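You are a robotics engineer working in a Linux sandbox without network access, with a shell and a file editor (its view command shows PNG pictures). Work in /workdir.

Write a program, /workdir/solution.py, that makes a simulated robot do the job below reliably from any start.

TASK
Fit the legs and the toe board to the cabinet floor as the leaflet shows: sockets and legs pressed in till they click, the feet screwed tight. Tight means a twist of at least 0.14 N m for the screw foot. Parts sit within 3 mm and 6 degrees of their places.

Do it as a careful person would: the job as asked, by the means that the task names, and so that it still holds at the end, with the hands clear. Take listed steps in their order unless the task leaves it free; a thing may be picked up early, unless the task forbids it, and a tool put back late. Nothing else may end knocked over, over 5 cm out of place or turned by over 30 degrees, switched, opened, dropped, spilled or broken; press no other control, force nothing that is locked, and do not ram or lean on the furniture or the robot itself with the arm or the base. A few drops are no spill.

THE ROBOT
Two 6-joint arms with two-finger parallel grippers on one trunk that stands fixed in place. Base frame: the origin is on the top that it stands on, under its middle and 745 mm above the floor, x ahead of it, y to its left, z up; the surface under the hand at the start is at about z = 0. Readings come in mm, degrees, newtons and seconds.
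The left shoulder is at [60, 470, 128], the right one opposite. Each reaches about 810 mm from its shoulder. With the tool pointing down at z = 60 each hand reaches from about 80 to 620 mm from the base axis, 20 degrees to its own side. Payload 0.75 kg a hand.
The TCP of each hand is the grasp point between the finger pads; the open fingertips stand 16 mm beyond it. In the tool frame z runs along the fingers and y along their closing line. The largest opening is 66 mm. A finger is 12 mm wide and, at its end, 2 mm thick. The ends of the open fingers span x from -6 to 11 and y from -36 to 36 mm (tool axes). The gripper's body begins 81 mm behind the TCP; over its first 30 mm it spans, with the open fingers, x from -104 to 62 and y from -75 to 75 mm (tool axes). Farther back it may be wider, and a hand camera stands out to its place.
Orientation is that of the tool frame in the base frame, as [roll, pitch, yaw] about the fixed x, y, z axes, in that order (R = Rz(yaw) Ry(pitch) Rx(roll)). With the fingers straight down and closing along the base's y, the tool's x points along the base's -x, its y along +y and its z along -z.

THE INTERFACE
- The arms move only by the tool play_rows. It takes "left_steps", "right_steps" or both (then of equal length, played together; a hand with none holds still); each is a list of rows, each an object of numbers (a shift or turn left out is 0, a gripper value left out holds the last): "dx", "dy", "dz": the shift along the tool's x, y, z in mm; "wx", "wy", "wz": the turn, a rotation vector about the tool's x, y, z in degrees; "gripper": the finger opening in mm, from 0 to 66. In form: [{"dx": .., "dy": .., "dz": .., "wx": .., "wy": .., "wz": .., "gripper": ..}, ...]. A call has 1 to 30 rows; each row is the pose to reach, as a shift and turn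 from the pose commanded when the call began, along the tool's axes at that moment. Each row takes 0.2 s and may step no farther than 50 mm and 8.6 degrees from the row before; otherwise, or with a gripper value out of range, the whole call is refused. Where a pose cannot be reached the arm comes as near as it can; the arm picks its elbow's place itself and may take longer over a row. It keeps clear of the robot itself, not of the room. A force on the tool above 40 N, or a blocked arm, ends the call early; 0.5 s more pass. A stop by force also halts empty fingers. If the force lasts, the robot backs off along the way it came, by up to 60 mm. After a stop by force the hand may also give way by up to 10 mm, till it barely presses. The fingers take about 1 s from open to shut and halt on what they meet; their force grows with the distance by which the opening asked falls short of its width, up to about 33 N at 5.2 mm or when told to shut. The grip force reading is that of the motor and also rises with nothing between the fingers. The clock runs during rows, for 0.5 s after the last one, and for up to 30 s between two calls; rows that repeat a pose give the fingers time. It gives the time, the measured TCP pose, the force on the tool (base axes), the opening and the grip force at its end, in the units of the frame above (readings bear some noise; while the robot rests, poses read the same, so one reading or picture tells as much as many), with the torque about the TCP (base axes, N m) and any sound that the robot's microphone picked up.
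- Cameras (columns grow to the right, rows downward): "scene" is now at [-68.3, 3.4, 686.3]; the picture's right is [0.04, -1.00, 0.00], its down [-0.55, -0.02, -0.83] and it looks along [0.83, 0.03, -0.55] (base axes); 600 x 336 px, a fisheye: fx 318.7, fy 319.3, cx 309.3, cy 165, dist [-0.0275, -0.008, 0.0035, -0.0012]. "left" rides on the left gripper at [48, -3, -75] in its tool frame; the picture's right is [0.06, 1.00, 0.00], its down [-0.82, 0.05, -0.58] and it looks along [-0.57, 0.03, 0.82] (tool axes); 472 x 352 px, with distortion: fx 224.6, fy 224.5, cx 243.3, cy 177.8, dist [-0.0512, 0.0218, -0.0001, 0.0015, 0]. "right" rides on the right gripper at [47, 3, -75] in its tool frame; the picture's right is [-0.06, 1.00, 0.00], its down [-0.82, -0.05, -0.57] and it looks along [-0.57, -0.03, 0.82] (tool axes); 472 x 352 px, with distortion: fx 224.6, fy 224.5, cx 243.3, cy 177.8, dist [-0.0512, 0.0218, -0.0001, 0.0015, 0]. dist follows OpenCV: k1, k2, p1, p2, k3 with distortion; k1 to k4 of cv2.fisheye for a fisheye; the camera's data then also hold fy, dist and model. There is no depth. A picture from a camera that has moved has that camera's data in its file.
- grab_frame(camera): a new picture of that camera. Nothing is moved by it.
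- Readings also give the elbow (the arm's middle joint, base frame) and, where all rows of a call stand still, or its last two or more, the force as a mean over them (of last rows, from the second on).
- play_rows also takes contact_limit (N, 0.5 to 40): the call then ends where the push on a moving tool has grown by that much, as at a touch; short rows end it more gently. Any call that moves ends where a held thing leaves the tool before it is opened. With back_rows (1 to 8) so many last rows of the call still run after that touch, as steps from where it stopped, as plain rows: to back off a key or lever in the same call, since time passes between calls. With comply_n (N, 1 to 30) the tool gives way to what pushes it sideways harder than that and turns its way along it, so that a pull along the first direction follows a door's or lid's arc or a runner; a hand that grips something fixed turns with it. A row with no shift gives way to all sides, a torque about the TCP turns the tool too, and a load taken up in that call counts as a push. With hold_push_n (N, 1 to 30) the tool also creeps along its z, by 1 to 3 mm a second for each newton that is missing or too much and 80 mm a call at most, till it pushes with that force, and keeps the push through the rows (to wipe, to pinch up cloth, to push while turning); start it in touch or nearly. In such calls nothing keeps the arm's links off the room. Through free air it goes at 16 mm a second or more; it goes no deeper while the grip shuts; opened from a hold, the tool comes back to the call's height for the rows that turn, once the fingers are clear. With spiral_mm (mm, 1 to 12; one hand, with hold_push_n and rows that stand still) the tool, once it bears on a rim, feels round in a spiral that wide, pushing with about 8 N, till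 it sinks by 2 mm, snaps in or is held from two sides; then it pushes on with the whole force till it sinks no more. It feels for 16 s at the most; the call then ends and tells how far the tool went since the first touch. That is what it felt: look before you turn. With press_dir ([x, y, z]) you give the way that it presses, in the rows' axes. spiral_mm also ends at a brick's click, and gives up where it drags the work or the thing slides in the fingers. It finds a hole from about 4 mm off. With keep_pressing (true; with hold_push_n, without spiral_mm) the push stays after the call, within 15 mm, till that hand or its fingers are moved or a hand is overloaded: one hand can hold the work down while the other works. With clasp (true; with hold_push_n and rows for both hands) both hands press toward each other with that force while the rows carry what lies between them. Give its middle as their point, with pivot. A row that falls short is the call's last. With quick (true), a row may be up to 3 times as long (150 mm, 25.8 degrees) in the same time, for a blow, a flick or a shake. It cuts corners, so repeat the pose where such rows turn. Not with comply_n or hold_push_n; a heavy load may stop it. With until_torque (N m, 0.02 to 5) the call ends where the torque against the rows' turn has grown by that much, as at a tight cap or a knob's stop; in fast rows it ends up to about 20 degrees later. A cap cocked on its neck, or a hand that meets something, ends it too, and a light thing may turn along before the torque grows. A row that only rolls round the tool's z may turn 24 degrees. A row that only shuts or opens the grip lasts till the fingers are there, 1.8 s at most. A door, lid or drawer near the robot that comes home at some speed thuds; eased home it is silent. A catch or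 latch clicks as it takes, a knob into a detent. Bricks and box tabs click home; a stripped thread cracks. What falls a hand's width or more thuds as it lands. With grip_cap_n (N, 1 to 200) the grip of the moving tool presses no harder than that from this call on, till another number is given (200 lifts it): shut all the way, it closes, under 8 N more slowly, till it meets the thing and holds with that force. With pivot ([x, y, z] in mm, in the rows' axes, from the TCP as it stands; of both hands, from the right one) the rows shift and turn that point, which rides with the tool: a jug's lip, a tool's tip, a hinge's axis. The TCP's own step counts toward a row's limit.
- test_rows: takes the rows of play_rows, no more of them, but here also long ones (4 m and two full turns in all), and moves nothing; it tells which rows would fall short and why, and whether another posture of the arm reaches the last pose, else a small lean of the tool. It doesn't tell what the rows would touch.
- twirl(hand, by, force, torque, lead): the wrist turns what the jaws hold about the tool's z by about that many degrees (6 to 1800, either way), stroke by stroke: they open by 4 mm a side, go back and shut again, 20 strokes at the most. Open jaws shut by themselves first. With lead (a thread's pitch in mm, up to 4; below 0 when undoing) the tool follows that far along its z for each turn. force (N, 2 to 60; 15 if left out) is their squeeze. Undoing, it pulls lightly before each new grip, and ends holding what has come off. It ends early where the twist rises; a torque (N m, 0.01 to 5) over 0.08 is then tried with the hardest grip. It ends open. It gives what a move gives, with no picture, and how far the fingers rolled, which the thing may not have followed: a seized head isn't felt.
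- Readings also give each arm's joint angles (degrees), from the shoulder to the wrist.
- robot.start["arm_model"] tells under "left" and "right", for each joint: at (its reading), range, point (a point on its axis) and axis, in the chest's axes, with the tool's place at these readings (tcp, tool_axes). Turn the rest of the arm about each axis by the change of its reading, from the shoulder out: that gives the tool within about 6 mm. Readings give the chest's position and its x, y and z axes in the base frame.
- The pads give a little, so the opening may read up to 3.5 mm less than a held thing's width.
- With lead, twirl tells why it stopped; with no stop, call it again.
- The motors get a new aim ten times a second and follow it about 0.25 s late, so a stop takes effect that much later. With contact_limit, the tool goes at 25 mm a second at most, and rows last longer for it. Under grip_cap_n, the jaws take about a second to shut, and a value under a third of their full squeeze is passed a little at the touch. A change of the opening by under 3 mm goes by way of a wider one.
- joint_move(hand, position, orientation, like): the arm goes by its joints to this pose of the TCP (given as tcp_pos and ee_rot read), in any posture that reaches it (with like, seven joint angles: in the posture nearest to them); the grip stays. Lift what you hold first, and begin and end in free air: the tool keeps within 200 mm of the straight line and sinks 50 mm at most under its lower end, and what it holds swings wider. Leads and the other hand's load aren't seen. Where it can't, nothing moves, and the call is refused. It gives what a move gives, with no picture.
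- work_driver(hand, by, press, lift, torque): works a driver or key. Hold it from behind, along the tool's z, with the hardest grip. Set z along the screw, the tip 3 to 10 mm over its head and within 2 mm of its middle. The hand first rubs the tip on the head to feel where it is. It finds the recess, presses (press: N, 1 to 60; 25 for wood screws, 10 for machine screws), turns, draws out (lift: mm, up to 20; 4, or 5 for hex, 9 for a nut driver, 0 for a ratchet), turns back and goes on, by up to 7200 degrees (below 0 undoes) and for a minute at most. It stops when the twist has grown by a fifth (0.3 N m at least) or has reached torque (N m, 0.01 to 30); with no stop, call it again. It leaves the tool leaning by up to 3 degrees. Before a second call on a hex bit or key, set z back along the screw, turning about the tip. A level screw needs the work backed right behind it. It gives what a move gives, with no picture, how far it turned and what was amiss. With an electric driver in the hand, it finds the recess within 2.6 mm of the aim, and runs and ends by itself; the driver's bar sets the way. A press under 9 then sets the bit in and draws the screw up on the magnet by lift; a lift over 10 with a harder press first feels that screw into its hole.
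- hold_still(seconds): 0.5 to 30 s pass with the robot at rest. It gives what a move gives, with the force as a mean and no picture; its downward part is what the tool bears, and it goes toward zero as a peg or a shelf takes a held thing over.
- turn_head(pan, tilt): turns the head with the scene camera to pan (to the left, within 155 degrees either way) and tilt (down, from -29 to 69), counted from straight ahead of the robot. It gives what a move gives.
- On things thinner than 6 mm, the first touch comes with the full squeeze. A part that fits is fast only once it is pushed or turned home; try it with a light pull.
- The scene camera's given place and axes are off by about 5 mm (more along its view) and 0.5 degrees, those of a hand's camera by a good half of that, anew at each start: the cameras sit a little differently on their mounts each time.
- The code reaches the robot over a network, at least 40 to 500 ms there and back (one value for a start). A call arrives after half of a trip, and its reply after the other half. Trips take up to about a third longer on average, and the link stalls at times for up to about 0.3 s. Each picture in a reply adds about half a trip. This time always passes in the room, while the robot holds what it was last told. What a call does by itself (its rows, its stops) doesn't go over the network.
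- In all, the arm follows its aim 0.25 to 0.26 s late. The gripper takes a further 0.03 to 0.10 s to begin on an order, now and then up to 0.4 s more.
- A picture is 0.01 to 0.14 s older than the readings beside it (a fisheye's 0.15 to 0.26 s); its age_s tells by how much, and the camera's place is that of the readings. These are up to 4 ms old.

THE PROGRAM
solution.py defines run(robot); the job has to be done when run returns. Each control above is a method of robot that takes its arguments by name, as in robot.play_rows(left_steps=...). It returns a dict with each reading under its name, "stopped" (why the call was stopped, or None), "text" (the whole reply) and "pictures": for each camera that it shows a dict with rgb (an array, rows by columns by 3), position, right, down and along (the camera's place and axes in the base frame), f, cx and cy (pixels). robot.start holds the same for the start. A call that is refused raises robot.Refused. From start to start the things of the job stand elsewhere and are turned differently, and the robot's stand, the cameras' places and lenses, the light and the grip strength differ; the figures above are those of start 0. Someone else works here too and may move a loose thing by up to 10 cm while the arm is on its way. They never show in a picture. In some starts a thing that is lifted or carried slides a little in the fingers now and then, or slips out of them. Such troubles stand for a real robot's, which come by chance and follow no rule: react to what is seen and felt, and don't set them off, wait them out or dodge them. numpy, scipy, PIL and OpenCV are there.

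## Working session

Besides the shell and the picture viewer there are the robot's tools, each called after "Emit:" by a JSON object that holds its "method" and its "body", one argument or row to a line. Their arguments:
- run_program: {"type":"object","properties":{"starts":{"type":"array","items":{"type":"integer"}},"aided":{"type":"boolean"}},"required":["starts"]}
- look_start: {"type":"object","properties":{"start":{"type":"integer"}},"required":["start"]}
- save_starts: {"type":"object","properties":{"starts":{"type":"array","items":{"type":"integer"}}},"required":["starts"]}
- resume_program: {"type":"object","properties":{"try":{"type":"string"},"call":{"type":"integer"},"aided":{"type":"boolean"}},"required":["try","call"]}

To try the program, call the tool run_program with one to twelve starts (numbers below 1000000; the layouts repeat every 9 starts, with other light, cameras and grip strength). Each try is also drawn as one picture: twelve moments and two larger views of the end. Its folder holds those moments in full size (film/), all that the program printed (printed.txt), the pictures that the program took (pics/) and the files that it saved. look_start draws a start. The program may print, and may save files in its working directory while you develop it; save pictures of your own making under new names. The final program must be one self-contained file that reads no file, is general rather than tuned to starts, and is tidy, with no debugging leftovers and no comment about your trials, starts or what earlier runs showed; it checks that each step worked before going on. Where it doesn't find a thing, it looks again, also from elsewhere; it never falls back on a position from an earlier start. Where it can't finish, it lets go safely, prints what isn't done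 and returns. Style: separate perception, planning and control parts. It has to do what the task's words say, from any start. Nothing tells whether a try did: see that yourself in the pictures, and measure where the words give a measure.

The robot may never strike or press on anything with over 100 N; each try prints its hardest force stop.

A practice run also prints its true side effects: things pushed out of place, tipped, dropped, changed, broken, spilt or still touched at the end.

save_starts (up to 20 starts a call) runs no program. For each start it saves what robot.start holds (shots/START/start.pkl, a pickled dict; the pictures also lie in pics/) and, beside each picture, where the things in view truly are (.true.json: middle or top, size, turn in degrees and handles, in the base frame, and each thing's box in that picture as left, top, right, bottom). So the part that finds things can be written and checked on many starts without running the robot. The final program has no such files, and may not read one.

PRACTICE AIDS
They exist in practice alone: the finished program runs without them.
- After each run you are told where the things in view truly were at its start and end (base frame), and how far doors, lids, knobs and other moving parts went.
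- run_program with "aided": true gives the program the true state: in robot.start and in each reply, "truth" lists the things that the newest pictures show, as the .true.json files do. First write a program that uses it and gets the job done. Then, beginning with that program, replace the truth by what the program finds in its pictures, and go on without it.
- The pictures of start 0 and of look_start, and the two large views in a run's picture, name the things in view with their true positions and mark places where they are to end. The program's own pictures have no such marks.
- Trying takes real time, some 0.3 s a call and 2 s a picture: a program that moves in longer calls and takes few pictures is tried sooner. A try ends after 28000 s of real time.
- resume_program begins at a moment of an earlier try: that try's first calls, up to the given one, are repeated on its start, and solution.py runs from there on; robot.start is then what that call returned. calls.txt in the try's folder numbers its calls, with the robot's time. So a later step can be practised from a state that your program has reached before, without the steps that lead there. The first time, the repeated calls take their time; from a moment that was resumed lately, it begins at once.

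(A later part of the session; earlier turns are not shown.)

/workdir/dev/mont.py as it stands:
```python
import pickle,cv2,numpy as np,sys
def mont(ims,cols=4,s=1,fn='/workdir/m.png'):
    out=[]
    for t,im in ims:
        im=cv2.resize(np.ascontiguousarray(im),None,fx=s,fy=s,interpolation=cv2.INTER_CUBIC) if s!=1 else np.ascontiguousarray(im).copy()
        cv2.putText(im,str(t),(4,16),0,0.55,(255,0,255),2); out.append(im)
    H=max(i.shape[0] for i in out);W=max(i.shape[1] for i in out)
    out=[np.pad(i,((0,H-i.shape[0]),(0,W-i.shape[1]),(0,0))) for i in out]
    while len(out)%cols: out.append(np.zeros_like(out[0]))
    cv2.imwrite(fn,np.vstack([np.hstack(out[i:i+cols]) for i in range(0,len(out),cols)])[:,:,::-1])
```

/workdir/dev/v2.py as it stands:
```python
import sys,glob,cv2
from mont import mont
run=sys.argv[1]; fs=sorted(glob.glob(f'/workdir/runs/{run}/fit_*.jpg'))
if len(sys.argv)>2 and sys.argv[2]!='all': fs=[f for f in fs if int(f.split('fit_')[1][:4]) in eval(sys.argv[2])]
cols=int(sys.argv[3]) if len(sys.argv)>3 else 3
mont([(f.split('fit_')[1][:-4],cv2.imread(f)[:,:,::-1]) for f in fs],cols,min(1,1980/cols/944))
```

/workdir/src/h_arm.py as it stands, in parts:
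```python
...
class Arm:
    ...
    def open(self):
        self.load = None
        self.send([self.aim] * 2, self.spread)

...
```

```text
trouble: dropped on purpose
 165   310 free_hand left foot [471.7 -36.3 134.1] lean [-0.   0.2] w 0.0
 169   316 resync> True
 173   324 glance> easel [(array([167.8, 121.5,  -0.1]), np.float64(0.75))] missing {'foot': 1}
 173   324 find> ['foot [503.2  17.9  49. ] lean [-0.  0.] z1.00 sup 0.79']
 173   324 examine [503.2  17.9  46.6]
 175   335  look> l [ 0.1 -0.3  0.4 -0.  -0.1 -0. ] sup 0.86/356 
 175   335  find> ['foot [502.7  18.3  49. ] lean [-0. -0.] z1.00 sup 0.88']
 175   335 examine> missing {} last foot [502.7  18.3  49. ] lean [-0. -0.] 0.88 est-true [ 0.7  0.3 -0.4] true [502.0, 18.0, 47.0] y34.0 t0
 175   335 fit ==== foot 1
 175   335  take_hold left cost 1.2 foot [502.7  18.3  49. ] lean [-0. -0.] tilt 30 daz -15
 177   338   look> l [ 0.   0.1 -0.   0.  -0.  -0. ] sup 0.79/400 foot [502.7  18.3  49. ] lean [-0.5 -0.5] 0.86/108 est-true [ 0.7  0.3 -0.4] true [502.0, 18.0, 47.0] y34.0 t0
 179   342   settle> [-1.1 -0.3 -0.5]
 180   344  take_hold> w 45.5 miss [-0.3 -1.1 -0.4]
 181   346  put_in [475. -35. 113.] tilt 30 daz 0
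 183   348   look> l [-0.2  0.4 -0.2 -0.   0.1  0. ] sup 0.81/332 foot [474.8 -35.  133.2] lean [-0.3 -0.1] 0.66/86 est-true [-0.2 -1.  -0.2] true [475.0, -34.0, 131.0] y45.0 t0 | leg [474.2 -34.2  34. ] lean [ 0.3 -0.4] 0.73/94 est-true [-0.6  0.6 -0.2] true [475.0, -35.0, 68.0] y59.0 t0
 184   350   settle> [ 0.6 -0.2 -0.4]
 185   352   bear> 2 miss [ 0.3 -0.7 -1.8] z 113.2 F [-5.7  9.2  0.6] w 45.5 []
 186   354   bear> 1.0 miss [ 0.  -0.5  0.2] z 113.2 F [-9.2 10.1  2.2] w 45.5 []
 190   359   look> l [-0.1  0.4 -0.  -0.   0.   0. ] sup 0.87/355 foot [475.3 -35.6 113.4] lean [-0.1 -0.5] 0.83/121 est-true [ 0.3 -0.6  0. ] true [475.0, -35.0, 111.0] y44.0 t0
 190   359 fit> ok
done: sockets, legs, clips, feet and toe board are fitted
cpu 27 time 364.6 calls 191

start 177: the program ran to its end; ended at 621 s after 277 calls; force stops 0; side effects: legs foot0 is still touched; picture: runs/016_start177/film.png
truly, at the start (base frame, mm): toe clip middle [439.0, -150.0, 31.0], turned 90.0 degrees; toe clip middle [439.0, -235.0, 31.0], turned 90.0 degrees; short toe board middle [520.0, 435.0, 52.0], turned -180.0 degrees; leg socket middle [635.0, -150.0, 33.0], turned 90.0 degrees; cabinet leg middle [637.0, 280.0, 46.0], turned 90.0 degrees; screw foot middle [637.0, 358.0, 32.0], turned 90.0 degrees; leg socket middle [550.0, -150.0, 33.0], turned 90.0 degrees; cabinet leg middle [559.0, 280.0, 46.0], turned 90.0 degrees; screw foot middle [559.0, 358.0, 32.0], turned 90.0 degrees; leg socket middle [635.0, -235.0, 33.0], turned 90.0 degrees; cabinet leg middle [481.0, 280.0, 46.0], turned 90.0 degrees; screw foot middle [481.0, 358.0, 32.0], turned 90.0 degrees; leg socket middle [550.0, -235.0, 33.0], turned 90.0 degrees; cabinet leg middle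 [403.0, 280.0, 46.0], turned 90.0 degrees; screw foot middle [403.0, 358.0, 32.0], turned 90.0 degrees; legs leaflet middle [179.0, 187.0, 133.0], turned 88.0 degrees
truly, at the end (base frame, mm): toe clip middle [439.0, -150.0, 31.0], turned 90.0 degrees; toe clip middle [439.0, -235.0, 31.0], turned 90.0 degrees; short toe board middle [520.0, 435.0, 52.0], turned 180.0 degrees; leg socket middle [604.0, 176.0, 38.0], turned -90.0 degrees; cabinet leg middle [637.0, 280.0, 46.0], turned 90.0 degrees; screw foot middle [603.0, 176.0, 102.0], turned -177.0 degrees; leg socket middle [550.0, -150.0, 33.0], turned 90.0 degrees; cabinet leg middle [559.0, 280.0, 46.0], turned 90.0 degrees; screw foot middle [559.0, 358.0, 32.0], turned 90.0 degrees; leg socket middle [635.0, -235.0, 33.0], turned 90.0 degrees; cabinet leg middle [603.0, 176.0, 69.0], turned -136.0 degrees; screw foot middle [481.0, 358.0, 32.0], turned 90.0 degrees; leg socket middle [550.0, -235.0, 33.0], turned 90.0 degrees; cabinet leg middle [403.0, 280.0, 46.0], turned 90.0 degrees; screw foot middle [403.0, 358.0, 32.0], turned 90.0 degrees; cabinet floor panel middle [519.0, 71.0, 21.0], turned 90.0 degrees
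c> True
 227   500 glance> easel [(array([180.2, 181.4,  -0. ]), np.float64(0.77))] missing {}
 227   500 find> []
 227   500 tighten ==== foot 2
 227   500  fit ==== foot 2
 227   500  fit> ok
 227   500  screw foot [605.1 174.8 104.3] lean [ 0.2 -0.2]
 229   506   look> l [ 0.2 -0.5 -0.1 -0.   0.1  0. ] sup 0.84/175 foot [604.9 174.9 104.5] lean [ 0.  -0.2] 0.74/90 est-true [-0.1 -0.1  0.1] true [605.0, 175.0, 102.0] y-159.0 t0
 232   511    settle> [ 1.3  0.8 -0.5]
 235   518   stroke> [ 48.  -6. -84.  78.] push 0 stop False miss [ 0.3  0.2 -0.3] []
 236   521    settle> [0.1 1.1 0.7]
 238   525    bear> 22.0 miss [-0.6  0.3 -1.2] z 0.0 F [ 1.5  0.  24.2] w 45.4 []
 242   538   stroke> [ 48.   2. -93.  94.] push 22.0 stop False miss [-0.5  1.7 -8.1] []leg 79 foot-leg -41 leg-soc -47 clip nan foot [604.0, 176.0, 102.0]
 244   543    settle> [ 1.   0.5 -0.5]
 246   546    bear> 22.0 miss [ 0.8  0.1 -2.7] z 0.0 F [ 6.2 -3.9 23.7] w 45.6 []
 250   560   stroke> [ 48.   2. -93.  95.] push 22.0 stop False miss [ -1.1   0.9 -13.6] []leg 0 foot-leg -40 leg-soc -47 clip nan foot [604.0, 176.0, 102.0]
 251   564    settle> [-0.1  0.6 -0.6]
 253   567    bear> 22.0 miss [ 0.2  0.4 -1.2] z 0.0 F [ 6.1 -3.9 23.6] w 45.6 []
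 257   580   stroke> [ 48.   2. -93.  95.] push 22.0 stop False miss [ -1.    0.9 -13.9] []leg -75 foot-leg -41 leg-soc -47 clip nan foot [604.0, 176.0, 102.0]
 259   582   look> l [ 0.3 -0.3  0.1 -0.  -0.  -0. ] sup 0.84/418 foot [605.2 174.9 104.3] lean [-0.   0.1] 0.84/118 est-true [ 1.2 -1.1 -0.1] true [604.0, 176.0, 102.0] y-116.0 t0
 259   582  !! screw Trouble the foot is not felt to be tight
trouble: the foot is not felt to be tight
 259   582 free_hand left None w 63.8
 264   592 glance> easel [(array([180.1, 181.2,  -0. ]), np.float64(0.77))] missing {}
 264   592 find> []
 264   592 tighten ==== foot 2
 264   592  fit ==== foot 2
 264   592  fit> ok
 264   592  screw foot [605.2 174.9 104.3] lean [-0.   0.1]
 266   598   look> l [0.7 0.2 0.3 0.  0.1 0.1] sup 0.79/221 foot [605.2 175.2 104.3] lean [-0.2  0. ] 0.68/90 est-true [ 1.2 -0.8 -0.1] true [604.0, 176.0, 102.0] y-116.0 t0
 269   603    settle> [ 0.2  1.3 -0. ]
 272   610   stroke> [ 42. -20. -70.  50.] push 0 stop False miss [-0.   1.  -0.5] []
 273   613    settle> [-1.2  0.4 -0.7]
 275   617    bear> 22.0 miss [-1.1 -0.  -1.8] z 0.0 F [-0.3  0.  23.1] w 45.8 []
 277   621    bear> 22.0 miss [-2.5  0.7 -3.3] z 0.0 F [-2.6  2.9 16.9] w 45.8 []
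time up
cpu 16 time 620.8 calls 277

start 188: the program ran to its end; ended at 621 s after 283 calls; force stops 0; side effects: none; picture: runs/016_start188/film.png
truly, at the start (base frame, mm): toe clip middle [439.0, -150.0, 31.0], turned 90.0 degrees; toe clip middle [439.0, -235.0, 31.0], turned 90.0 degrees; short toe board middle [520.0, 435.0, 52.0], turned 180.0 degrees; leg socket middle [635.0, -150.0, 33.0], turned 90.0 degrees; cabinet leg middle [637.0, 280.0, 46.0], turned 90.0 degrees; screw foot middle [637.0, 358.0, 32.0], turned 90.0 degrees; leg socket middle [550.0, -150.0, 33.0], turned 90.0 degrees; cabinet leg middle [559.0, 280.0, 46.0], turned 90.0 degrees; screw foot middle [559.0, 358.0, 32.0], turned 90.0 degrees; leg socket middle [635.0, -235.0, 33.0], turned 90.0 degrees; cabinet leg middle [481.0, 280.0, 46.0], turned 90.0 degrees; screw foot middle [481.0, 358.0, 32.0], turned 90.0 degrees; leg socket middle [550.0, -235.0, 33.0], turned 90.0 degrees; cabinet leg middle [403.0, 280.0, 46.0], turned 90.0 degrees; screw foot middle [403.0, 358.0, 32.0], turned 90.0 degrees; legs leaflet middle [171.0, 172.0, 133.0], turned 90.0 degrees
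truly, at the end (base frame, mm): toe clip middle [439.0, -150.0, 31.0], turned 90.0 degrees; toe clip middle [439.0, -235.0, 31.0], turned 90.0 degrees; short toe board middle [520.0, 435.0, 52.0], turned 180.0 degrees; leg socket middle [604.0, -35.0, 38.0], turned -167.0 degrees; cabinet leg middle [637.0, 280.0, 46.0], turned 90.0 degrees; screw foot middle [637.0, 358.0, 32.0], turned 90.0 degrees; leg socket middle [550.0, -150.0, 33.0], turned 90.0 degrees; cabinet leg middle [604.0, -36.0, 69.0], turned 94.0 degrees; screw foot middle [559.0, 358.0, 32.0], turned 90.0 degrees; leg socket middle [635.0, -235.0, 33.0], turned 90.0 degrees; cabinet leg middle [481.0, 280.0, 46.0], turned 90.0 degrees; screw foot middle [481.0, 358.0, 32.0], turned 90.0 degrees; leg socket middle [550.0, -235.0, 33.0], turned 90.0 degrees; cabinet leg middle [403.0, 280.0, 46.0], turned 90.0 degrees; screw foot middle [604.0, -37.0, 102.0], turned 135.0 degrees
sel [(array([ 54.2, 167. ,  -0. ]), np.float64(0.81))] missing {}
 238   528 find> []
 238   528 tighten ==== foot 3
 238   528  fit ==== foot 3
 238   528  fit> ok
 238   528  screw foot [603.1 -37.1 105.5] lean [-0.9  0.3]
 240   535   look> r [-0.1  0.   0.1 -0.  -0.   0. ] sup 0.81/279 foot [604.1 -35.2 105. ] lean [-0.5  1.2] 0.69/111 est-true [ 0.2 -0.3  0.6] true [604.0, -35.0, 102.0] y-14.0 t0
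 242   539    settle> [ 0.  -0.4  0. ]
 245   546   stroke> [54. 79. -1. 80.] push 0 stop False miss [0.2 1.3 1.5] ['snap']
 246   549    settle> [-0.1  0.   1.1]
 249   556   stroke> [54. 66. 12. 55.] push 0 stop False miss [0.6 0.1 0.3] ['snap']
 250   559    settle> [-0.3  0.1  0.7]
 252   562    bear> 22.0 miss [ 0.3  0.7 -0.2] z 0.0 F [ 8.3  3.6 27. ] w 45.1 ['snap']
 254   567    bear> 22.0 miss [-0.7 -0.5  0.1] z 0.0 F [-7.7 -4.7 18.1] w 45.1 ['snap']
 257   570   stroke> [54. 79. -1. 15.] push 22.0 stop True miss [-0.9  1.5  6. ] ['snap']leg 157 foot-leg 41 leg-soc -100 clip nan foot [604.0, -35.0, 102.0]
 261   577    settle> [ 0.4  0.1 -3.4]
 263   581    bear> 22.0 miss [ 0.3  0.2 -4.5] z 0.0 F [-11.5  -4.7  13.3] w 45.4 ['snap']
 265   588    bear> 22.0 miss [-1.1 -1.8 -4.1] z 0.0 F [-5.9 -5.  17.3] w 45.4 ['snap']
 268   591   stroke> [54. 79. -1. 30.] push 22.0 stop True miss [-0.3 -0.7  0.3] ['snap']leg 128 foot-leg 41 leg-soc -99 clip nan foot [604.0, -36.0, 102.0]
 270   595    settle> [ 1.2 -0.2 -0.8]
 272   598    bear> 22.0 miss [ 1.   0.9 -1.5] z 0.0 F [-11.5  -5.   15. ] w 45.6 ['snap']
 274   605    bear> 22.0 miss [-0.9 -1.6 -1.3] z 0.0 F [-5.4 -5.1 17.9] w 45.6 ['snap']
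 277   608   stroke> [54. 79. -1. 35.] push 22.0 stop True miss [ 0.4 -0.8  3. ] ['snap']leg 94 foot-leg 41 leg-soc -99 clip nan foot [604.0, -37.0, 102.0]
 279   611   look> r [ 0.6  0.2  0.2  0.  -0.  -0. ] sup 0.85/161 foot [604.  -36.  104.9] lean [-0.7 -0.9] 0.75/69 est-true [0.  1.  0.5] true [604.0, -37.0, 102.0] y135.0 t1
 279   611 tighten> ok
 279   611 align ==== foot 3
 279   611  regard foot [604.  -36.  104.9] lean [-0.7 -0.9]
 280   613   resync> True
 282   615   look> r [ 0.1 -0.1  0.1  0.   0.  -0. ] sup 0.81/275 foot [604.  -36.7 105.1] lean [-0.7 -1. ] 0.73/62 est-true [0.  0.4 0.7] true [604.0, -37.0, 102.0] y135.0 t1
 282   615  regard> foot [604.  -36.7 105.1] lean [-0.7 -1. ] 0.73 est-true [0.  0.4 0.7] true [604.0, -37.0, 102.0] y135.0 t1
 282   615 align> ok
done: sockets, legs, clips, feet and toe board are fitted
cpu 14 time 621.2 calls 283

start 190: the program ran to its end; ended at 451 s after 236 calls; force stops 0; side effects: none; picture: runs/016_start190/film.png
truly, at the start (base frame, mm): toe clip middle [439.0, -150.0, 31.0], turned 90.0 degrees; toe clip middle [439.0, -235.0, 31.0], turned 90.0 degrees; short toe board middle [520.0, 435.0, 52.0], turned -180.0 degrees; leg socket middle [635.0, -150.0, 33.0], turned 90.0 degrees; cabinet leg middle [637.0, 280.0, 46.0], turned 90.0 degrees; screw foot middle [637.0, 358.0, 32.0], turned 90.0 degrees; leg socket middle [550.0, -150.0, 33.0], turned 90.0 degrees; cabinet leg middle [559.0, 280.0, 46.0], turned 90.0 degrees; screw foot middle [559.0, 358.0, 32.0], turned 90.0 degrees; leg socket middle [635.0, -235.0, 33.0], turned 90.0 degrees; cabinet leg middle [481.0, 280.0, 46.0], turned 90.0 degrees; screw foot middle [481.0, 358.0, 32.0], turned 90.0 degrees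; leg socket middle [550.0, -235.0, 33.0], turned 90.0 degrees; cabinet leg middle [403.0, 280.0, 46.0], turned 90.0 degrees; screw foot middle [403.0, 358.0, 32.0], turned 90.0 degrees; legs leaflet middle [176.0, 58.0, 133.0], turned 93.0 degrees
truly, at the end (base frame, mm): toe clip middle [439.0, -150.0, 31.0], turned 90.0 degrees; toe clip middle [460.0, -35.0, 50.0], turned 89.0 degrees; short toe board middle [520.0, 435.0, 52.0], turned 180.0 degrees; leg socket middle [635.0, -150.0, 33.0], turned 90.0 degrees; cabinet leg middle [475.0, -36.0, 69.0], turned -74.0 degrees; screw foot middle [475.0, -36.0, 103.0], turned -132.0 degrees; leg socket middle [474.0, -36.0, 38.0], turned -43.0 degrees; cabinet leg middle [559.0, 280.0, 46.0], turned 90.0 degrees; screw foot middle [559.0, 358.0, 32.0], turned 90.0 degrees; leg socket middle [635.0, -235.0, 33.0], turned 90.0 degrees; cabinet leg middle [481.0, 280.0, 46.0], turned 90.0 degrees; screw foot middle [481.0, 358.0, 32.0], turned 90.0 degrees; leg socket middle [550.0, -235.0, 33.0], turned 90.0 degrees; cabinet leg middle [403.0, 280.0, 46.0], turned 90.0 degrees; screw foot middle [403.0, 358.0, 32.0], turned 90.0 degrees
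] true [477.0, -35.0, 103.0] y-132.0 t2
 211   416     second opinion foot [477.4 -36.  106. ] lean [2.3 1.8] 0.88 est-true [ 0.3 -1.1  0.6] true [477.0, -35.0, 103.0] y-132.0 t2
 211   416  regard> foot [477.4 -36.  106. ] lean [2.3 1.8] 0.88 est-true [ 0.3 -1.1  0.6] true [477.0, -35.0, 103.0] y-132.0 t2
 211   416  reseat foot [477.4 -36.  106. ] lean [2.3 1.8]
 211   416   take_hold right cost 1.2 foot [477.4 -36.  106. ] lean [2.3 1.8] tilt 21 daz -6
 213   418    look> r [ 0.  -0.2  0.1  0.   0.   0. ] sup 0.92/564 foot [477.6 -35.2 105.7] lean [2.3 1.7] 0.86/115 est-true [ 0.5 -0.3  0.3] true [477.0, -35.0, 103.0] y-132.0 t2
 214   420    settle> [ 1.  -0.1  1.7]
 215   422   take_hold> w 45.5 miss [ 0.4 -0.4  0.2]
 217   424   bear> 1.0 miss [ 1.6 -1.6 -1.6] z 104.4 F [2.1 2.1 6.9] w 45.5 []
 221   429   look> r [-0.   0.2  0.2  0.   0.  -0. ] sup 0.90/559 foot [476.6 -36.3 105.5] lean [1.  0.5] 0.89/115 est-true [ 0.6 -0.3  0.1] true [476.0, -36.0, 103.0] y-132.0 t1
 221   429  regard foot [476.6 -36.3 105.5] lean [1.  0.5]
 223   431   look> r [-0.3 -0.   0.1 -0.   0.  -0. ] sup 0.84/525 foot [476.7 -36.  105.5] lean [1.4 0.6] 0.86/87 est-true [ 0.7 -0.   0.1] true [476.0, -36.0, 103.0] y-132.0 t1
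 223   431  regard> foot [476.7 -36.  105.5] lean [1.4 0.6] 0.86 est-true [ 0.7 -0.   0.1] true [476.0, -36.0, 103.0] y-132.0 t1
 223   431  reseat foot [476.7 -36.  105.5] lean [1.4 0.6]
 223   431   take_hold right cost 1.2 foot [476.7 -36.  105.5] lean [1.4 0.6] tilt 22 daz -16
 225   433    look> r [ 0.2  0.5  0.2  0.  -0.  -0. ] sup 0.88/450 foot [476.6 -35.8 105.5] lean [1.5 0.6] 0.86/115 est-true [0.5 0.2 0.1] true [476.0, -36.0, 103.0] y-132.0 t1
 226   435    settle> [-0.4  0.   1.3]
 227   436   take_hold> w 45.5 miss [-0.4  0.   0.7]
 229   439   bear> 1.0 miss [ 0.6 -0.4 -0.8] z 104.8 F [2.8 4.  8.5] w 45.5 []
 233   444   look> r [-0.  -0.1  0.1 -0.   0.  -0. ] sup 0.89/430 foot [475.7 -35.4 105.4] lean [0.5 0.2] 0.87/115 est-true [0.7 0.6 0. ] true [475.0, -36.0, 103.0] y-132.0 t1
 233   444  regard foot [475.7 -35.4 105.4] lean [0.5 0.2]
 235   446   look> r [-0.2 -0.2  0.  -0.   0.   0. ] sup 0.84/524 foot [475.8 -35.6 105.5] lean [1.  0.4] 0.85/87 est-true [0.8 0.3 0.1] true [475.0, -36.0, 103.0] y-132.0 t1
 235   446  regard> foot [475.8 -35.6 105.5] lean [1.  0.4] 0.85 est-true [0.8 0.3 0.1] true [475.0, -36.0, 103.0] y-132.0 t1
 235   446 align> ok
done: sockets, legs, clips, feet and toe board are fitted
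cpu 19 time 450.6 calls 236

start 205: the program ran to its end; ended at 368 s after 194 calls; force stops 0; side effects: none; picture: runs/016_start205/film.png
truly, at the start (base frame, mm): toe clip middle [439.0, -150.0, 31.0], turned 90.0 degrees; toe clip middle [439.0, -235.0, 31.0], turned 90.0 degrees; short toe board middle [520.0, 435.0, 52.0], turned 180.0 degrees; leg socket middle [635.0, -150.0, 33.0], turned 90.0 degrees; cabinet leg middle [637.0, 280.0, 46.0], turned 90.0 degrees; screw foot middle [637.0, 358.0, 32.0], turned 90.0 degrees; leg socket middle [550.0, -150.0, 33.0], turned 90.0 degrees; cabinet leg middle [559.0, 280.0, 46.0], turned 90.0 degrees; screw foot middle [559.0, 358.0, 32.0], turned 90.0 degrees; leg socket middle [635.0, -235.0, 33.0], turned 90.0 degrees; cabinet leg middle [481.0, 280.0, 46.0], turned 90.0 degrees; screw foot middle [481.0, 358.0, 32.0], turned 90.0 degrees; leg socket middle [550.0, -235.0, 33.0], turned 90.0 degrees; cabinet leg middle [403.0, 280.0, 46.0], turned 90.0 degrees; screw foot middle [403.0, 358.0, 32.0], turned 90.0 degrees; legs leaflet middle [173.0, 137.0, 133.0], turned 91.0 degrees
truly, at the end (base frame, mm): toe clip middle [459.0, 175.0, 49.0], turned 91.0 degrees; toe clip middle [439.0, -235.0, 31.0], turned 90.0 degrees; short toe board middle [520.0, 435.0, 52.0], turned 180.0 degrees; leg socket middle [635.0, -150.0, 33.0], turned 90.0 degrees; cabinet leg middle [637.0, 280.0, 46.0], turned 90.0 degrees; screw foot middle [637.0, 358.0, 32.0], turned 90.0 degrees; leg socket middle [550.0, -150.0, 33.0], turned 90.0 degrees; cabinet leg middle [559.0, 280.0, 46.0], turned 90.0 degrees; screw foot middle [559.0, 358.0, 32.0], turned 90.0 degrees; leg socket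 middle [635.0, -235.0, 33.0], turned 90.0 degrees; cabinet leg middle [474.0, 175.0, 68.0], turned 78.0 degrees; screw foot middle [481.0, 358.0, 32.0], turned 90.0 degrees; leg socket middle [474.0, 175.0, 38.0], turned 126.0 degrees; cabinet leg middle [403.0, 280.0, 46.0], turned 90.0 degrees; screw foot middle [475.0, 175.0, 102.0], turned 80.0 degrees
24. ] w 45.5 []
 160   315    bear> 22.0 miss [ 0.4  0.9 -1.4] z 0.0 F [-0.9  0.6 16.6] w 45.5 []
 163   318   stroke> [  0.  17. -83.  77.] push 22.0 stop True miss [ 2.1 -0.3  5.7] []leg 78 foot-leg 6 leg-soc -48 clip 92 foot [474.0, 176.0, 102.0]
 165   322    settle> [-0.5  1.2  0.7]
 167   325    bear> 22.0 miss [0.  0.2 0.1] z 0.0 F [-6.3  5.1 16.6] w 45.5 []
 169   328    bear> 22.0 miss [-0.1  0.2  0.4] z 0.0 F [ 5.  -2.7 19.5] w 45.5 []
 172   330   stroke> [  0.  17. -83.   3.] push 22.0 stop True miss [ 1.2 -0.6  4.8] []leg 79 foot-leg 3 leg-soc -49 clip 92 foot [474.0, 175.0, 102.0]
 175   333    settle> [ 0.6  0.  -1.2]
 177   336    bear> 22.0 miss [ 0.6 -0.2 -1.3] z 0.0 F [-4.5  3.7 14.7] w 45.5 []
 179   339    bear> 22.0 miss [ 0.5 -0.1 -1.3] z 0.0 F [ 2.9 -1.9 17.3] w 45.5 []
 182   342   stroke> [  0.  17. -83.   3.] push 22.0 stop True miss [ 2.  -0.8  3.6] []leg 78 foot-leg 2 leg-soc -48 clip 91 foot [475.0, 175.0, 102.0]
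 184   343   look> l [ 0.   0.   0.4 -0.   0.   0. ] sup 0.88/383 foot [475.3 174.7 105.3] lean [-0.5 -0.5] 0.87/121 est-true [ 0.3 -0.3  0.9] true [475.0, 175.0, 102.0] y80.0 t0
 184   343 tighten> ok
 184   343 align ==== clip 0
 184   343  regard clip [475.6 175.1  56.7] lean [-0.   0.2] yaw 0.9
 185   345   resync> True
 187   348   look> l [-0.4 -0.2  0.2  0.  -0.   0. ] sup 0.79/847 clip [474.9 175.   57. ] lean [-0.1 -0.1] yaw 0.7 0.50/147 est-true [-0.  -0.2  1. ] true [459.0, 175.0, 49.0] y91.0 t0
 189   352   look> l [-0.   0.1  0.1 -0.   0.  -0. ] sup 0.77/727 clip [475.1 175.4  57.2] lean [-0.3 -0.1] yaw 0.7 0.42/150 est-true [0.1 0.2 1.2] true [459.0, 175.0, 49.0] y91.0 t0
 191   358   look> l [-0.2 -0.   0.1 -0.1  0.   0.1] sup 0.72/536 clip [474.9 174.6  57.7] lean [-0.3 -0.2] yaw 1.1 0.54/144 est-true [-0.1 -0.6  1.6] true [459.0, 175.0, 49.0] y91.0 t0
 191   358  regard> clip [474.9 174.6  57.7] lean [-0.3 -0.2] yaw 1.1 0.54 est-true [-0.1 -0.6  1.6] true [459.0, 175.0, 49.0] y91.0 t0
 191   358 align> ok
 191   358 align ==== foot 0
 191   358  regard foot [475.3 174.7 105.3] lean [-0.5 -0.5]
 193   364   look> l [ 0.7 -0.4 -0.5 -0.  -0.1  0. ] sup 0.87/605 foot [475.4 174.4 105.3] lean [-0.7 -0.5] 0.86/100 est-true [ 0.4 -0.6  0.9] true [475.0, 175.0, 102.0] y80.0 t0
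 193   364  regard> foot [475.4 174.4 105.3] lean [-0.7 -0.5] 0.86 est-true [ 0.4 -0.6  0.9] true [475.0, 175.0, 102.0] y80.0 t0
 193   364 align> ok
done: sockets, legs, clips, feet and toe board are fitted
cpu 19 time 368.0 calls 194
```

```bash
cd /workdir; sed -n '/fit ==== board/,$p' runs/016_start99/printed.txt | cut -c1-200 | grep -v regard | head -64
```

```text
 172   291 fit ==== board 0
 172   291  align ==== clip 0
 174   295    look> r [-0.3 -0.2  0.3  0.  -0.  -0.1] sup 0.73/450 clip [474.5 174.7  56.3] lean [-0.6 -0.2] yaw -0.8 0.70/139 est-true [-0.5 -0.1  0.1] true [459.0, 175.0, 49.0] y89.0 t0
 174   295  align> ok
 174   295  align ==== clip 1
 176   300    look> r [-0.2  0.5  0.1  0.  -0.1  0.1] sup 0.84/879 clip [474.3 -34.5  56.9] lean [-0.4  0.3] yaw 0.5 0.60/144 est-true [-0.6 -0.7  0.8] true [459.0, -34.0, 49.0] y90.0 t0
 176   300  align> ok
 176   300  take_hold left cost 0.3 board [514.5 434.2  12. ] lean [-0. -0.] yaw 90.1 tilt 6 daz 4
 179   309   look> l [ 0.3 -0.2 -0.1  0.  -0.1 -0. ] sup 0.91/193 board [514.5 434.6  12. ] lean [-0. -0.] yaw 90.1 0.90/91 est-true [-5.5 -0.4  0. ] true [520.0, 435.0, 52.0] y180.0 t0
 181   312   settle> [-0.4  0.1 -0.9]
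 182   313  take_hold> w 11.7 miss [-0.5  0.4 -1.1]
 183   315  put_in [431.  70.  33.] tilt 6 daz -43
 185   320   look> l [-0.4 -0.2  0.1 -0.1 -0.  -0. ] sup 0.90/400 board [432.8  69.4  77. ] lean [-13.6   0.7] yaw -0.5 0.79/94 est-true [ 0.4  5.9 -1.1] true [423.0, 64.0, 117.0] y90.0 t14 | clip [47
 187   322   settle> [ 0.3  0.3 -1.7]
 188   324   bear> 1 miss [-0.4 -0.6 -0.9] z 65.2 F [ 1.7 -3.   2.2] w 11.7 []
 189   325   bear> 1 miss [ 2.5  1.9 -6.8] z 57.1 F [ 5.7 -6.1  2.3] w 11.7 []
 190   326   bear> 1 miss [ 0.3  3.8 -6.6] z 54.4 F [-8.7 11.  -4.8] w 11.7 []
 191   328   bear> 1 miss [-1.4  2.4 -7.1] z 48.9 F [-9.9 10.2 -5.4] w 11.7 []
 192   329   bear> 1.0 miss [ 0.2  0.8 -1.8] z 39.1 F [ 3.  -2.   2.4] w 11.7 []
 193   331   bear> 1.0 miss [ 0.8  0.8 -1.2] z 31.8 F [ 3.4 -4.2  2.9] w 11.7 []
 197   335   look> l [ 0.1 -0.2 -0.2 -0.  -0.1 -0. ] sup 0.85/604 board [430.4  69.9  33. ] lean [0.2 0.6] yaw 0.1 0.89/104 est-true [-0.4  4.3 -0. ] true [431.0, 66.0, 73.0] y90.0 t0
 197   335 fit> ok
 197   335 align ==== board 0
 199   340   look> l [-0.9  0.  -0.2 -0.  -0.1  0.1] sup 0.91/929 board [429.4  67.   31.8] lean [1.1 0.8] yaw -0.6 0.83/193 est-true [-0.9  1.6 -1.3] true [431.0, 66.0, 73.0] y90.0 t0
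 199   340  reseat board [429.4  67.   31.8] lean [1.1 0.8] yaw -0.6
 199   340   take_hold left cost 0.4 board [429.4  67.   31.8] lean [1.1 0.8] yaw -0.6 tilt 7 daz -43
 201   344    look> l [ 0.3 -0.2 -0.1  0.  -0.  -0. ] sup 0.85/591 board [429.3  67.   31.6] lean [1.  0.9] yaw 0.1 0.89/102 est-true [-1.   1.7 -1.4] true [431.0, 66.0, 73.0] y90.0 t0
 202   346    settle> [-0.6 -0.1  1.5]
 203   347   take_hold> w 11.7 miss [-0.5 -0.1 -0.2]
 205   350   bear> 1.0 miss [-0.7  0.1 -2.1] z 29.6 F [-8.4  7.5 -0.2] w 11.7 []
 209   354   look> l [-0.1 -0.   0.   0.   0.   0. ] sup 0.85/611 board [430.6  69.9  31.6] lean [-0.5  0.8] yaw -0.2 0.87/103 est-true [ 0.2  1.4 -1.4] true [430.0, 69.0, 73.0] y90.0 t0
 211   359   look> l [-0.2  0.1 -0.2 -0.  -0.   0. ] sup 0.92/941 board [428.9  69.9  31. ] lean [1.  0.7] yaw -0.8 0.86/193 est-true [-0.5  1.4 -2. ] true [430.0, 69.0, 73.0] y90.0 t0
 211   359  reseat board [428.9  69.9  31. ] lean [1.  0.7] yaw -0.8
 211   359   take_hold left cost 0.4 board [428.9  69.9  31. ] lean [1.  0.7] yaw -0.8 tilt 7 daz -44
 213   363    look> l [ 0.3 -0.2  0.2  0.  -0.  -0. ] sup 0.86/604 board [428.7  69.8  30.7] lean [0.8 1.2] yaw -0.2 0.84/104 est-true [-0.7  1.7 -2.3] true [430.0, 69.0, 73.0] y90.0 t0
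 215   366    settle> [-0.2  0.5  0.8]
 216   368   take_hold> w 11.7 miss [-0.   0.7  1.2]
 218   370   bear> 1.0 miss [ 1.2 -0.3 -0.3] z 30.7 F [ 6.9 -6.2  7.8] w 11.7 []
 222   375   look> l [-0.   0.1 -0.1 -0.  -0.  -0. ] sup 0.84/610 board [431.4  69.9  31.8] lean [0.5 0.6] yaw -0.2 0.90/106 est-true [-0.3  2.3 -1.2] true [432.0, 68.0, 73.0] y90.0 t0
 224   379   look> l [ 0.1 -0.   0.2 -0.   0.   0. ] sup 0.85/947 board [431.4  68.8  31. ] lean [1.1 0.1] yaw -0.3 0.85/210 est-true [ 0.2  0.8 -2. ] true [432.0, 68.0, 73.0] y90.0 t0
 224   379 align> ok
done: sockets, legs, clips, feet and toe board are fitted
 225   384 take_hold left cost 0.4 board [431.4  68.8  31. ] lean [1.1 0.1] yaw -0.3 tilt 6 daz -43
 227   389  look> l [-0.2  0.2 -0.2  0.  -0.  -0. ] sup 0.86/587 board [431.1  68.7  31.6] lean [0.6 0.5] yaw -0.2 0.88/101 est-true [-0.4  1.  -1.4] true [432.0, 68.0, 73.0] y90.0 t0
 229   391  settle> [ 0.3  0.3 -1.4]
 230   393 take_hold> w 11.7 miss [ 0.1  0.3 -1.8]
 231   396 put_in [431.  70.  33.] tilt 6 daz -43
 233   400  look> l [ 0.   0.  -0.2  0.   0.   0. ] sup 0.91/399 board [432.9  70.1  77.5] lean [-13.7   0.4] yaw -0.2 0.77/94 est-true [-0.6  1.4 -1.6] true [424.0, 69.0, 118.0] y90.0 t14 | clip [474
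 234   402  settle> [ 0.1  0.8 -0.7]
 235   403  bear> 1 miss [0.6 0.3 0. ] z 66.0 F [ 2.  -2.7  3.5] w 11.7 []
 236   404  bear> 1 miss [ 1.5  1.7 -6.8] z 57.1 F [ 4.8 -4.8  1.5] w 11.7 []
 237   406  bear> 1 miss [-0.   3.9 -6.2] z 54.7 F [-7.9 10.9 -5.9] w 11.7 []
 238   407  bear> 1 miss [-1.1  3.  -7.1] z 48.9 F [-10.3  11.8  -3.8] w 11.7 []
 239   408  bear> 1.0 miss [-0.   1.  -2.8] z 38.1 F [ 2.5 -4.2  1.6] w 11.7 []
 240   410  bear> 1.0 miss [ 0.1  1.2 -2.2] z 30.8 F [ 3.7 -3.3  4.7] w 11.7 []
 244   414  look> l [-0.1 -0.1  0.1 -0.  -0.  -0. ] sup 0.85/600 board [430.3  70.   32.6] lean [0.1 0.4] yaw 0.1 0.88/104 est-true [-0.7 -0.7 -0.4] true [431.0, 71.0, 73.0] y90.0 t0
 244   414 align ==== board 0
 246   419   look> l [-0.2  0.1 -0.  -0.  -0.1  0.1] sup 0.93/938 board [429.   71.   31.5] lean [1.1 0.4] yaw -0.3 0.86/197 est-true [-1.2  0.3 -1.5] true [431.0, 71.0, 73.0] y90.0 t0
 246   419  reseat board [429.   71.   31.5] lean [1.1 0.4] yaw -0.3
 246   419   take_hold left cost 0.4 board [429.   71.   31.5] lean [1.1 0.4] yaw -0.3 tilt 7 daz -43
 248   423    look> l [ 0.1 -0.1 -0.1  0.  -0.  -0. ] sup 0.86/605 board [428.9  71.   31.6] lean [1.  0.5] yaw 0.1 0.90/104 est-true [-1.4  0.3 -1.4] true [431.0, 71.0, 73.0] y90.0 t0
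 250   426    settle> [ 0.6 -0.1  0.9]
 251   427   take_hold> w 11.7 miss [ 0.3 -0.1 -1.1]
 253   430   bear> 1.0 miss [-0.   0.4 -2.1] z 29.4 F [-3.5  4.   1.4] w 11.7 []
```

```bash
cd /workdir; sed -n '/fit ==== board/,/examine/p' runs/016_start112/printed.txt | cut -c1-190 | grep -v regard | head -70
```

```text
 203   352 fit ==== board 0
 203   352  align ==== clip 0
 205   356    look> l [ 0.1  0.1 -0.4 -0.   0.   0. ] sup 0.78/507 clip [475.  175.   56.5] lean [-1.1 -0.2] yaw 1.7 0.54/128 est-true [0.1 0.5 0.2] true [459.0, 174.0, 49.0] y92.0 t0
 205   356  align> ok
 205   356  align ==== clip 1
 207   361    look> l [ 0.1 -0.1  0.3 -0.  -0.  -0. ] sup 0.71/616 clip [475.1 -34.6  56.3] lean [-1.   0.2] yaw 0.2 0.52/151 est-true [0.2 0.3 0.1] true [459.0, -35.0, 49.0] y90.0 t0
 207   361  align> ok
 207   361  take_hold left cost 0.4 board [520.4 434.   12. ] lean [-0. -0.] yaw 89.9 tilt 6 daz 3
 209   367   look> l [-0.2 -0.   0.3 -0.   0.   0. ] sup 0.90/203 board [520.4 435.   11.9] lean [-0. -0.] yaw 89.9 0.90/90 est-true [ 0.4 -0.  -0.1] true [520.0, 435.0, 52.0] y180.0 t0
 212   372   settle> [-0.8  0.9 -0.2]
 213   373  take_hold> w 11.5 miss [-0.9  0.8 -0.5]
 214   375  put_in [431.  70.  33.] tilt 6 daz -44
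 216   381   look> l [ 0.2  0.2  0.3  0.   0.  -0. ] sup 0.91/392 board [434.9  69.7  77. ] lean [-14.1   0.6] yaw -0.0 0.78/88 est-true [ 1.1  1.2 -1.2] true [424.0, 69.0, 117.0] y90.0 t14 
 218   384   settle> [ 0.3  0.6 -1.3]
 219   386   bear> 1 miss [-0.4  0.9 -3.7] z 62.2 F [ 1.7 -1.3  2.7] w 11.5 []
 220   387   bear> 1 miss [ 3.1  3.  -9.1] z 54.8 F [ 8.9 -8.   3.5] w 11.5 []
 221   388   bear> 1 miss [ 1.2  4.  -7.2] z 53.8 F [-8.3 11.2 -4.7] w 11.5 []
 222   390   bear> 1 miss [-1.5  1.9 10.3] z 66.3 F [-12.2  12.3  -6.4] w 11.5 []
 225   393   look> l [ 0.  -0.   0.1 -0.  -0.   0. ] sup 0.91/401 board [433.6  70.7  76.2] lean [-14.   -0.2] yaw -0.3 0.83/93 est-true [ 1.8  1.6 -1. ] true [422.0, 69.0, 116.0] y90.0 t14 
 230   401   settle> [-0.2  0.2 -3.9]
 231   403   bear> 1 miss [-0.7  0.2 -6.6] z 59.3 F [ 1.3 -1.6  1.1] w 11.5 []
 232   404   bear> 1 miss [  3.9   2.5 -10.8] z 53.1 F [10.2 -9.5  4.8] w 11.5 []
 233   406   bear> 1 miss [ 1.4  5.  -8. ] z 53.0 F [-8.4 10.5 -6. ] w 11.5 []
 234   407   bear> 1 miss [-2.7  2.3  8.5] z 64.5 F [-12.4  11.5  -6.7] w 11.5 []
 237   410   look> l [ 0. -0.  0. -0.  0.  0.] sup 0.91/400 board [434.   70.6  76.9] lean [-13.8   0.7] yaw 0.1 0.84/93 est-true [ 1.3  2.1 -1.2] true [423.0, 69.0, 117.0] y90.0 t14 | clip 
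 242   419   settle> [-0.8  0.4 -4.6]
 243   420   bear> 1 miss [-0.6  0.3 -5.2] z 60.7 F [ 3.1 -3.3  5.1] w 11.5 []
 244   422   bear> 1 miss [ 1.8  0.5 -7.7] z 56.3 F [ 8.4 -8.4  4. ] w 11.5 []
 245   423   bear> 1 miss [ 1.3  4.3 -9.4] z 51.6 F [-9.2 11.1 -4.5] w 11.5 []
 246   425   bear> 1 miss [-1.7  1.7 10.2] z 66.2 F [-13.1  13.5  -6.2] w 11.5 []
 249   428   look> l [0.1 0.  0.1 0.  0.  0. ] sup 0.91/397 board [433.2  70.8  76.9] lean [-13.9   2. ] yaw 0.1 0.80/94 est-true [ 2.5  5.2 -1.4] true [421.0, 67.0, 117.0] y90.0 t13 | clip 
 254   436   settle> [-0.3  0.3 -3.1]
 255   438   bear> 1 miss [ 0.3 -0.5 -5.3] z 60.7 F [ 0.9 -0.1  2.5] w 11.5 []
 256   439   bear> 1 miss [  6.4   3.4 -11. ] z 53.0 F [ 12.3 -12.6   4.8] w 11.5 []
 257   441   bear> 1 miss [ 3.1  5.6 -8.3] z 52.7 F [-9.  12.6 -5. ] w 11.5 []
 258   442   bear> 1 miss [-2.3  1.8 10.7] z 66.7 F [-12.2  12.3  -6. ] w 11.5 []
 259   444  !! put_in Trouble the board does not go in
trouble: the board does not go in
 259   444 free_hand left board [429.9  71.   77.9] lean [ 0.1 -0.3] yaw -0.1 w 11.5
 267   456 glance> easel [(array([178.9,  61. ,   0.1]), np.float64(0.79))] missing {'board': 1}
 267   456 find> ['board [433.1  66.7  30. ] lean [-0. -0.] yaw 179.7 z1.00 sup 0.63', 'board [258.   87.2   6. ] lean [-57.3   1.6] yaw -76.2 z-0.00 sup 0.44']
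 267   456 examine [433.1  66.7  70. ]
 269   464 fit ==== board 0
 269   464  align ==== clip 0
 271   469    look> l [-0.2 -0.3 -0.4 -0.  -0.1  0. ] sup 0.63/802 clip [475.2 175.   56.8] lean [-0.4 -0.2] yaw 1.6 0.09/126 est-true [ 0.3 -0.4  0.7] true [459.0, 175.0, 49.0] y89.0 t0
 273   472    look> l [-0.1  0.   0.3  0.  -0.  -0. ] sup 0.68/756 clip [475.8 175.1  56. ] lean [-0.6  0.1] yaw -0.4 0.26/127 est-true [ 0.9  0.2 -0.2] true [459.0, 175.0, 49.0] y89.0 t0
 273   472      second opinion clip [475.4 175.2  56.3] lean [-0.2  0.6] yaw 138.4 0.45 est-true [ 28.4 -10.5   0.5] true [459.0, 175.0, 49.0] y89.0 t0
 275   476    look> l [ 0.   0.4 -0.2  0.1  0.   0. ] sup 0.77/851 clip [475.7 175.2  56.4] lean [-0.3  0.8] yaw 137.9 0.29/78 est-true [ 28.6 -10.6   0.6] true [459.0, 175.0, 49.0] y89.0 t0
 275   476      second opinion clip [475.5 175.1  56.4] lean [0.4 1.1] yaw 118.8 0.45 est-true [ 24.2 -14.    0.6] true [459.0, 175.0, 49.0] y89.0 t0
 275   476   reseat clip [475.5 175.1  56.4] lean [0.4 1.1] yaw 118.8
 275   476    take_hold left cost 2.0 clip [475.5 175.1  56.4] lean [0.4 1.1] yaw 118.8 tilt 12 daz 3
 277   482     look> l [ 0.5  0.4 -0.1  0.   0.1 -0.1] sup 0.76/450 clip [475.5 175.1  56.4] lean [0.4 1.1] yaw 118.8 0.00/2 est-true [ 24.2 -14.1   0.6] true [459.0, 175.0, 49.0] y89.0 t0
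 278   484     settle> [-0.3 -1.   0.8]
 279   486    take_hold> w 41.8 miss [-0.9  0.2 -1.5]
 280   491   !! reseat Trouble the left arm stopped in row 22 (left hand): the held thing left the tool; the commanded pose is now the measured one
trouble: the left arm stopped in row 22 (left hand): the held thing left the tool; the commanded pose is now the measured one
 280   491 free_hand left clip [465.5 156.4  66.3] lean [-1.3  2.2] yaw 30.6 w 0.0
 284   496 resync> True
 288   504 glance> easel [(array([179. ,  60.1,   0.1]), np.float64(0.79))] missing {'clip': 1}
 288   504 find> ['clip [459.8 223.4  39.2] lean [14.9 19.1] yaw 51.8 z0.91 sup 0.20', 'clip [472.8 185.1  39.2] lean [ 16.6 -17.7] yaw -47.1 z0.91 sup 0.16']
 288   504 examine [449.  209.7  39.6]
```

```bash
cd /workdir; cat > dev/t40.py <<'E'
import pickle,sys,numpy as np
np.set_printoptions(precision=1,suppress=True,linewidth=220)
L=pickle.load(open(f'/workdir/runs/{sys.argv[1]}/log.pkl','rb')); a,b=int(sys.argv[2]),int(sys.argv[3])
for n,name,k,r in L:
    if a<=n<=b and name in('play_rows','joint_move'):
        h='left' if 'left_steps' in k or k.get('hand')=='left' else 'right'
        rows=k.get(h+'_steps',[{}])
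        print(n,r['time_s'],len(rows),np.array([rows[-1].get(x,0) for x in('dx','dy','dz','wx','wy','wz')]),'pos',r[h+'_tcp_pos'],r[h+'_ee_rot'],'q',r[h+'_joint angles'],'F',r[h+'_wrist_force'],'M',r[h+'_moment'],r.get('text','')[:150] )
E
python3 dev/t40.py 016_start112 217 223; echo; python3 dev/t40.py 016_start99 186 193; python3 dev/v2.py 016_start112 "(216,225,237,249,271,273)" 3
```

```text
217 382.4 2 [-0.  -2.1  5.3  0.4  1.1 -0.2] pos [418.2, 77.7, 141.8] [169.8, 4.7, 89.7] q [49.3, 28.8, 0.0, 65.8, -4.8, 75.3, -39.8] F [-9.0, 10.8, -5.2] M [-0.27, -0.07, -0.02] 
218 384.2 6 [ 1.7 -2.   3.9  0.3  0.3  0.1] pos [418.4, 76.1, 142.7] [169.7, 4.7, 89.5] q [49.5, 29.0, 0.0, 65.4, -4.8, 75.4, -39.8] F [1.3, -0.8, 2.3] M [0.21, 0.15, -0.01] 
219 385.6 4 [ 0.6 -2.3  8.7  0.2  0.1  0. ] pos [417.6, 76.7, 133.2] [169.8, 4.7, 89.6] q [49.5, 29.0, 0.0, 67.2, -4.8, 73.7, -39.6] F [1.7, -1.3, 2.7] M [0.22, 0.14, 0.02] 
220 387.0 4 [ 0.2 -5.3  1.1 -0.   0.  -0. ] pos [416.1, 78.8, 125.9] [170.0, 4.3, 89.6] q [49.5, 29.0, 0.0, 68.6, -5.0, 72.6, -39.5] F [8.9, -8.0, 3.5] M [0.0, 0.15, -0.06] 
221 388.3 4 [-0.9  8.8  1.2  7.  -0.4 -0.2] pos [423.1, 78.8, 128.0] [176.6, 4.6, 89.6] q [46.9, 33.3, 0.0, 60.4, 0.7, 80.6, -43.5] F [-8.3, 11.2, -4.7] M [-0.09, -0.29, -0.04] 
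222 389.7 4 [ -1.6  10.5 -14.2   5.7  -1.6  -0.1] pos [430.2, 76.6, 142.6] [-177.4, 6.3, 89.6] q [44.4, 38.0, 0.0, 49.5, 6.3, 90.1, -46.0] F [-12.2, 12.3, -6.4] M [-0.12, -0.24, 0.04] 
223 391.1 4 [ -1.9   0.9 -12.4   0.9   0.9   0. ] pos [430.6, 75.7, 154.8] [-176.5, 5.5, 89.4] q [44.4, 39.9, 0.0, 43.7, 6.4, 95.1, -45.8] F [-13.3, 12.6, -7.1] M [-0.14, -0.23, 0.03] 

186 321.4 2 [ 2.1 -4.1  9.8  0.1  1.3 -0. ] pos [419.4, 67.4, 144.2] [163.3, 3.1, 87.7] q [52.2, 28.4, 0.0, 67.0, -11.3, 71.8, -37.3] F [2.2, -1.8, 1.8] M [0.08, 0.16, 0.06] 
187 322.4 2 [-1.1 -1.5 -0.4  0.  -0.   0. ] pos [418.3, 66.5, 143.0] [163.4, 3.0, 87.7] q [52.4, 28.5, 0.0, 67.1, -11.4, 71.8, -37.1] F [2.1, -3.0, 0.9] M [0.05, 0.13, 0.05] 
188 323.7 4 [ 1.6 -1.4  8.4  0.2  0.1  0.1] pos [417.5, 65.8, 136.8] [163.3, 3.1, 87.4] q [52.5, 28.5, 0.0, 68.2, -11.5, 70.4, -37.0] F [1.7, -3.0, 2.2] M [0.29, 0.16, 0.09] 
189 325.1 4 [-0.1 -5.4  0.5 -0.  -0.   0. ] pos [415.5, 68.1, 128.9] [163.7, 2.8, 88.0] q [52.5, 28.5, 0.0, 69.7, -11.6, 69.6, -36.2] F [5.7, -6.1, 2.3] M [0.07, 0.1, 0.01] 
190 326.5 4 [ 1.3  8.1  4.9  7.   0.3 -0.9] pos [422.5, 70.8, 126.6] [170.5, 2.3, 88.6] q [49.8, 32.7, 0.0, 62.1, -5.7, 77.2, -40.6] F [-8.7, 11.0, -4.8] M [-0.1, -0.25, -0.03] 
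191 327.9 4 [ 1.   8.6  6.9  7.   0.2 -0.9] pos [430.5, 69.8, 120.4] [177.8, 2.3, 89.3] q [47.2, 38.8, 0.0, 52.2, -0.1, 85.9, -43.4] F [-9.9, 10.2, -5.4] M [-0.05, -0.19, 0.05] 
192 329.2 4 [ 0.8 -0.7 15.   0.  -0.   0.2] pos [432.1, 68.2, 110.6] [177.7, 2.5, 89.2] q [47.2, 39.2, 0.0, 53.2, 0.0, 84.2, -43.6] F [3.0, -2.0, 2.4] M [0.18, 0.09, -0.02] 
193 330.6 4 [ 0.  -0.5  7.9  0.  -0.   0.1] pos [432.5, 67.8, 103.3] [177.6, 2.6, 89.3] q [47.2, 39.4, 0.0, 54.4, 0.0, 82.7, -43.5] F [3.4, -4.2, 2.9] M [0.01, 0.09, 0.02] 
```

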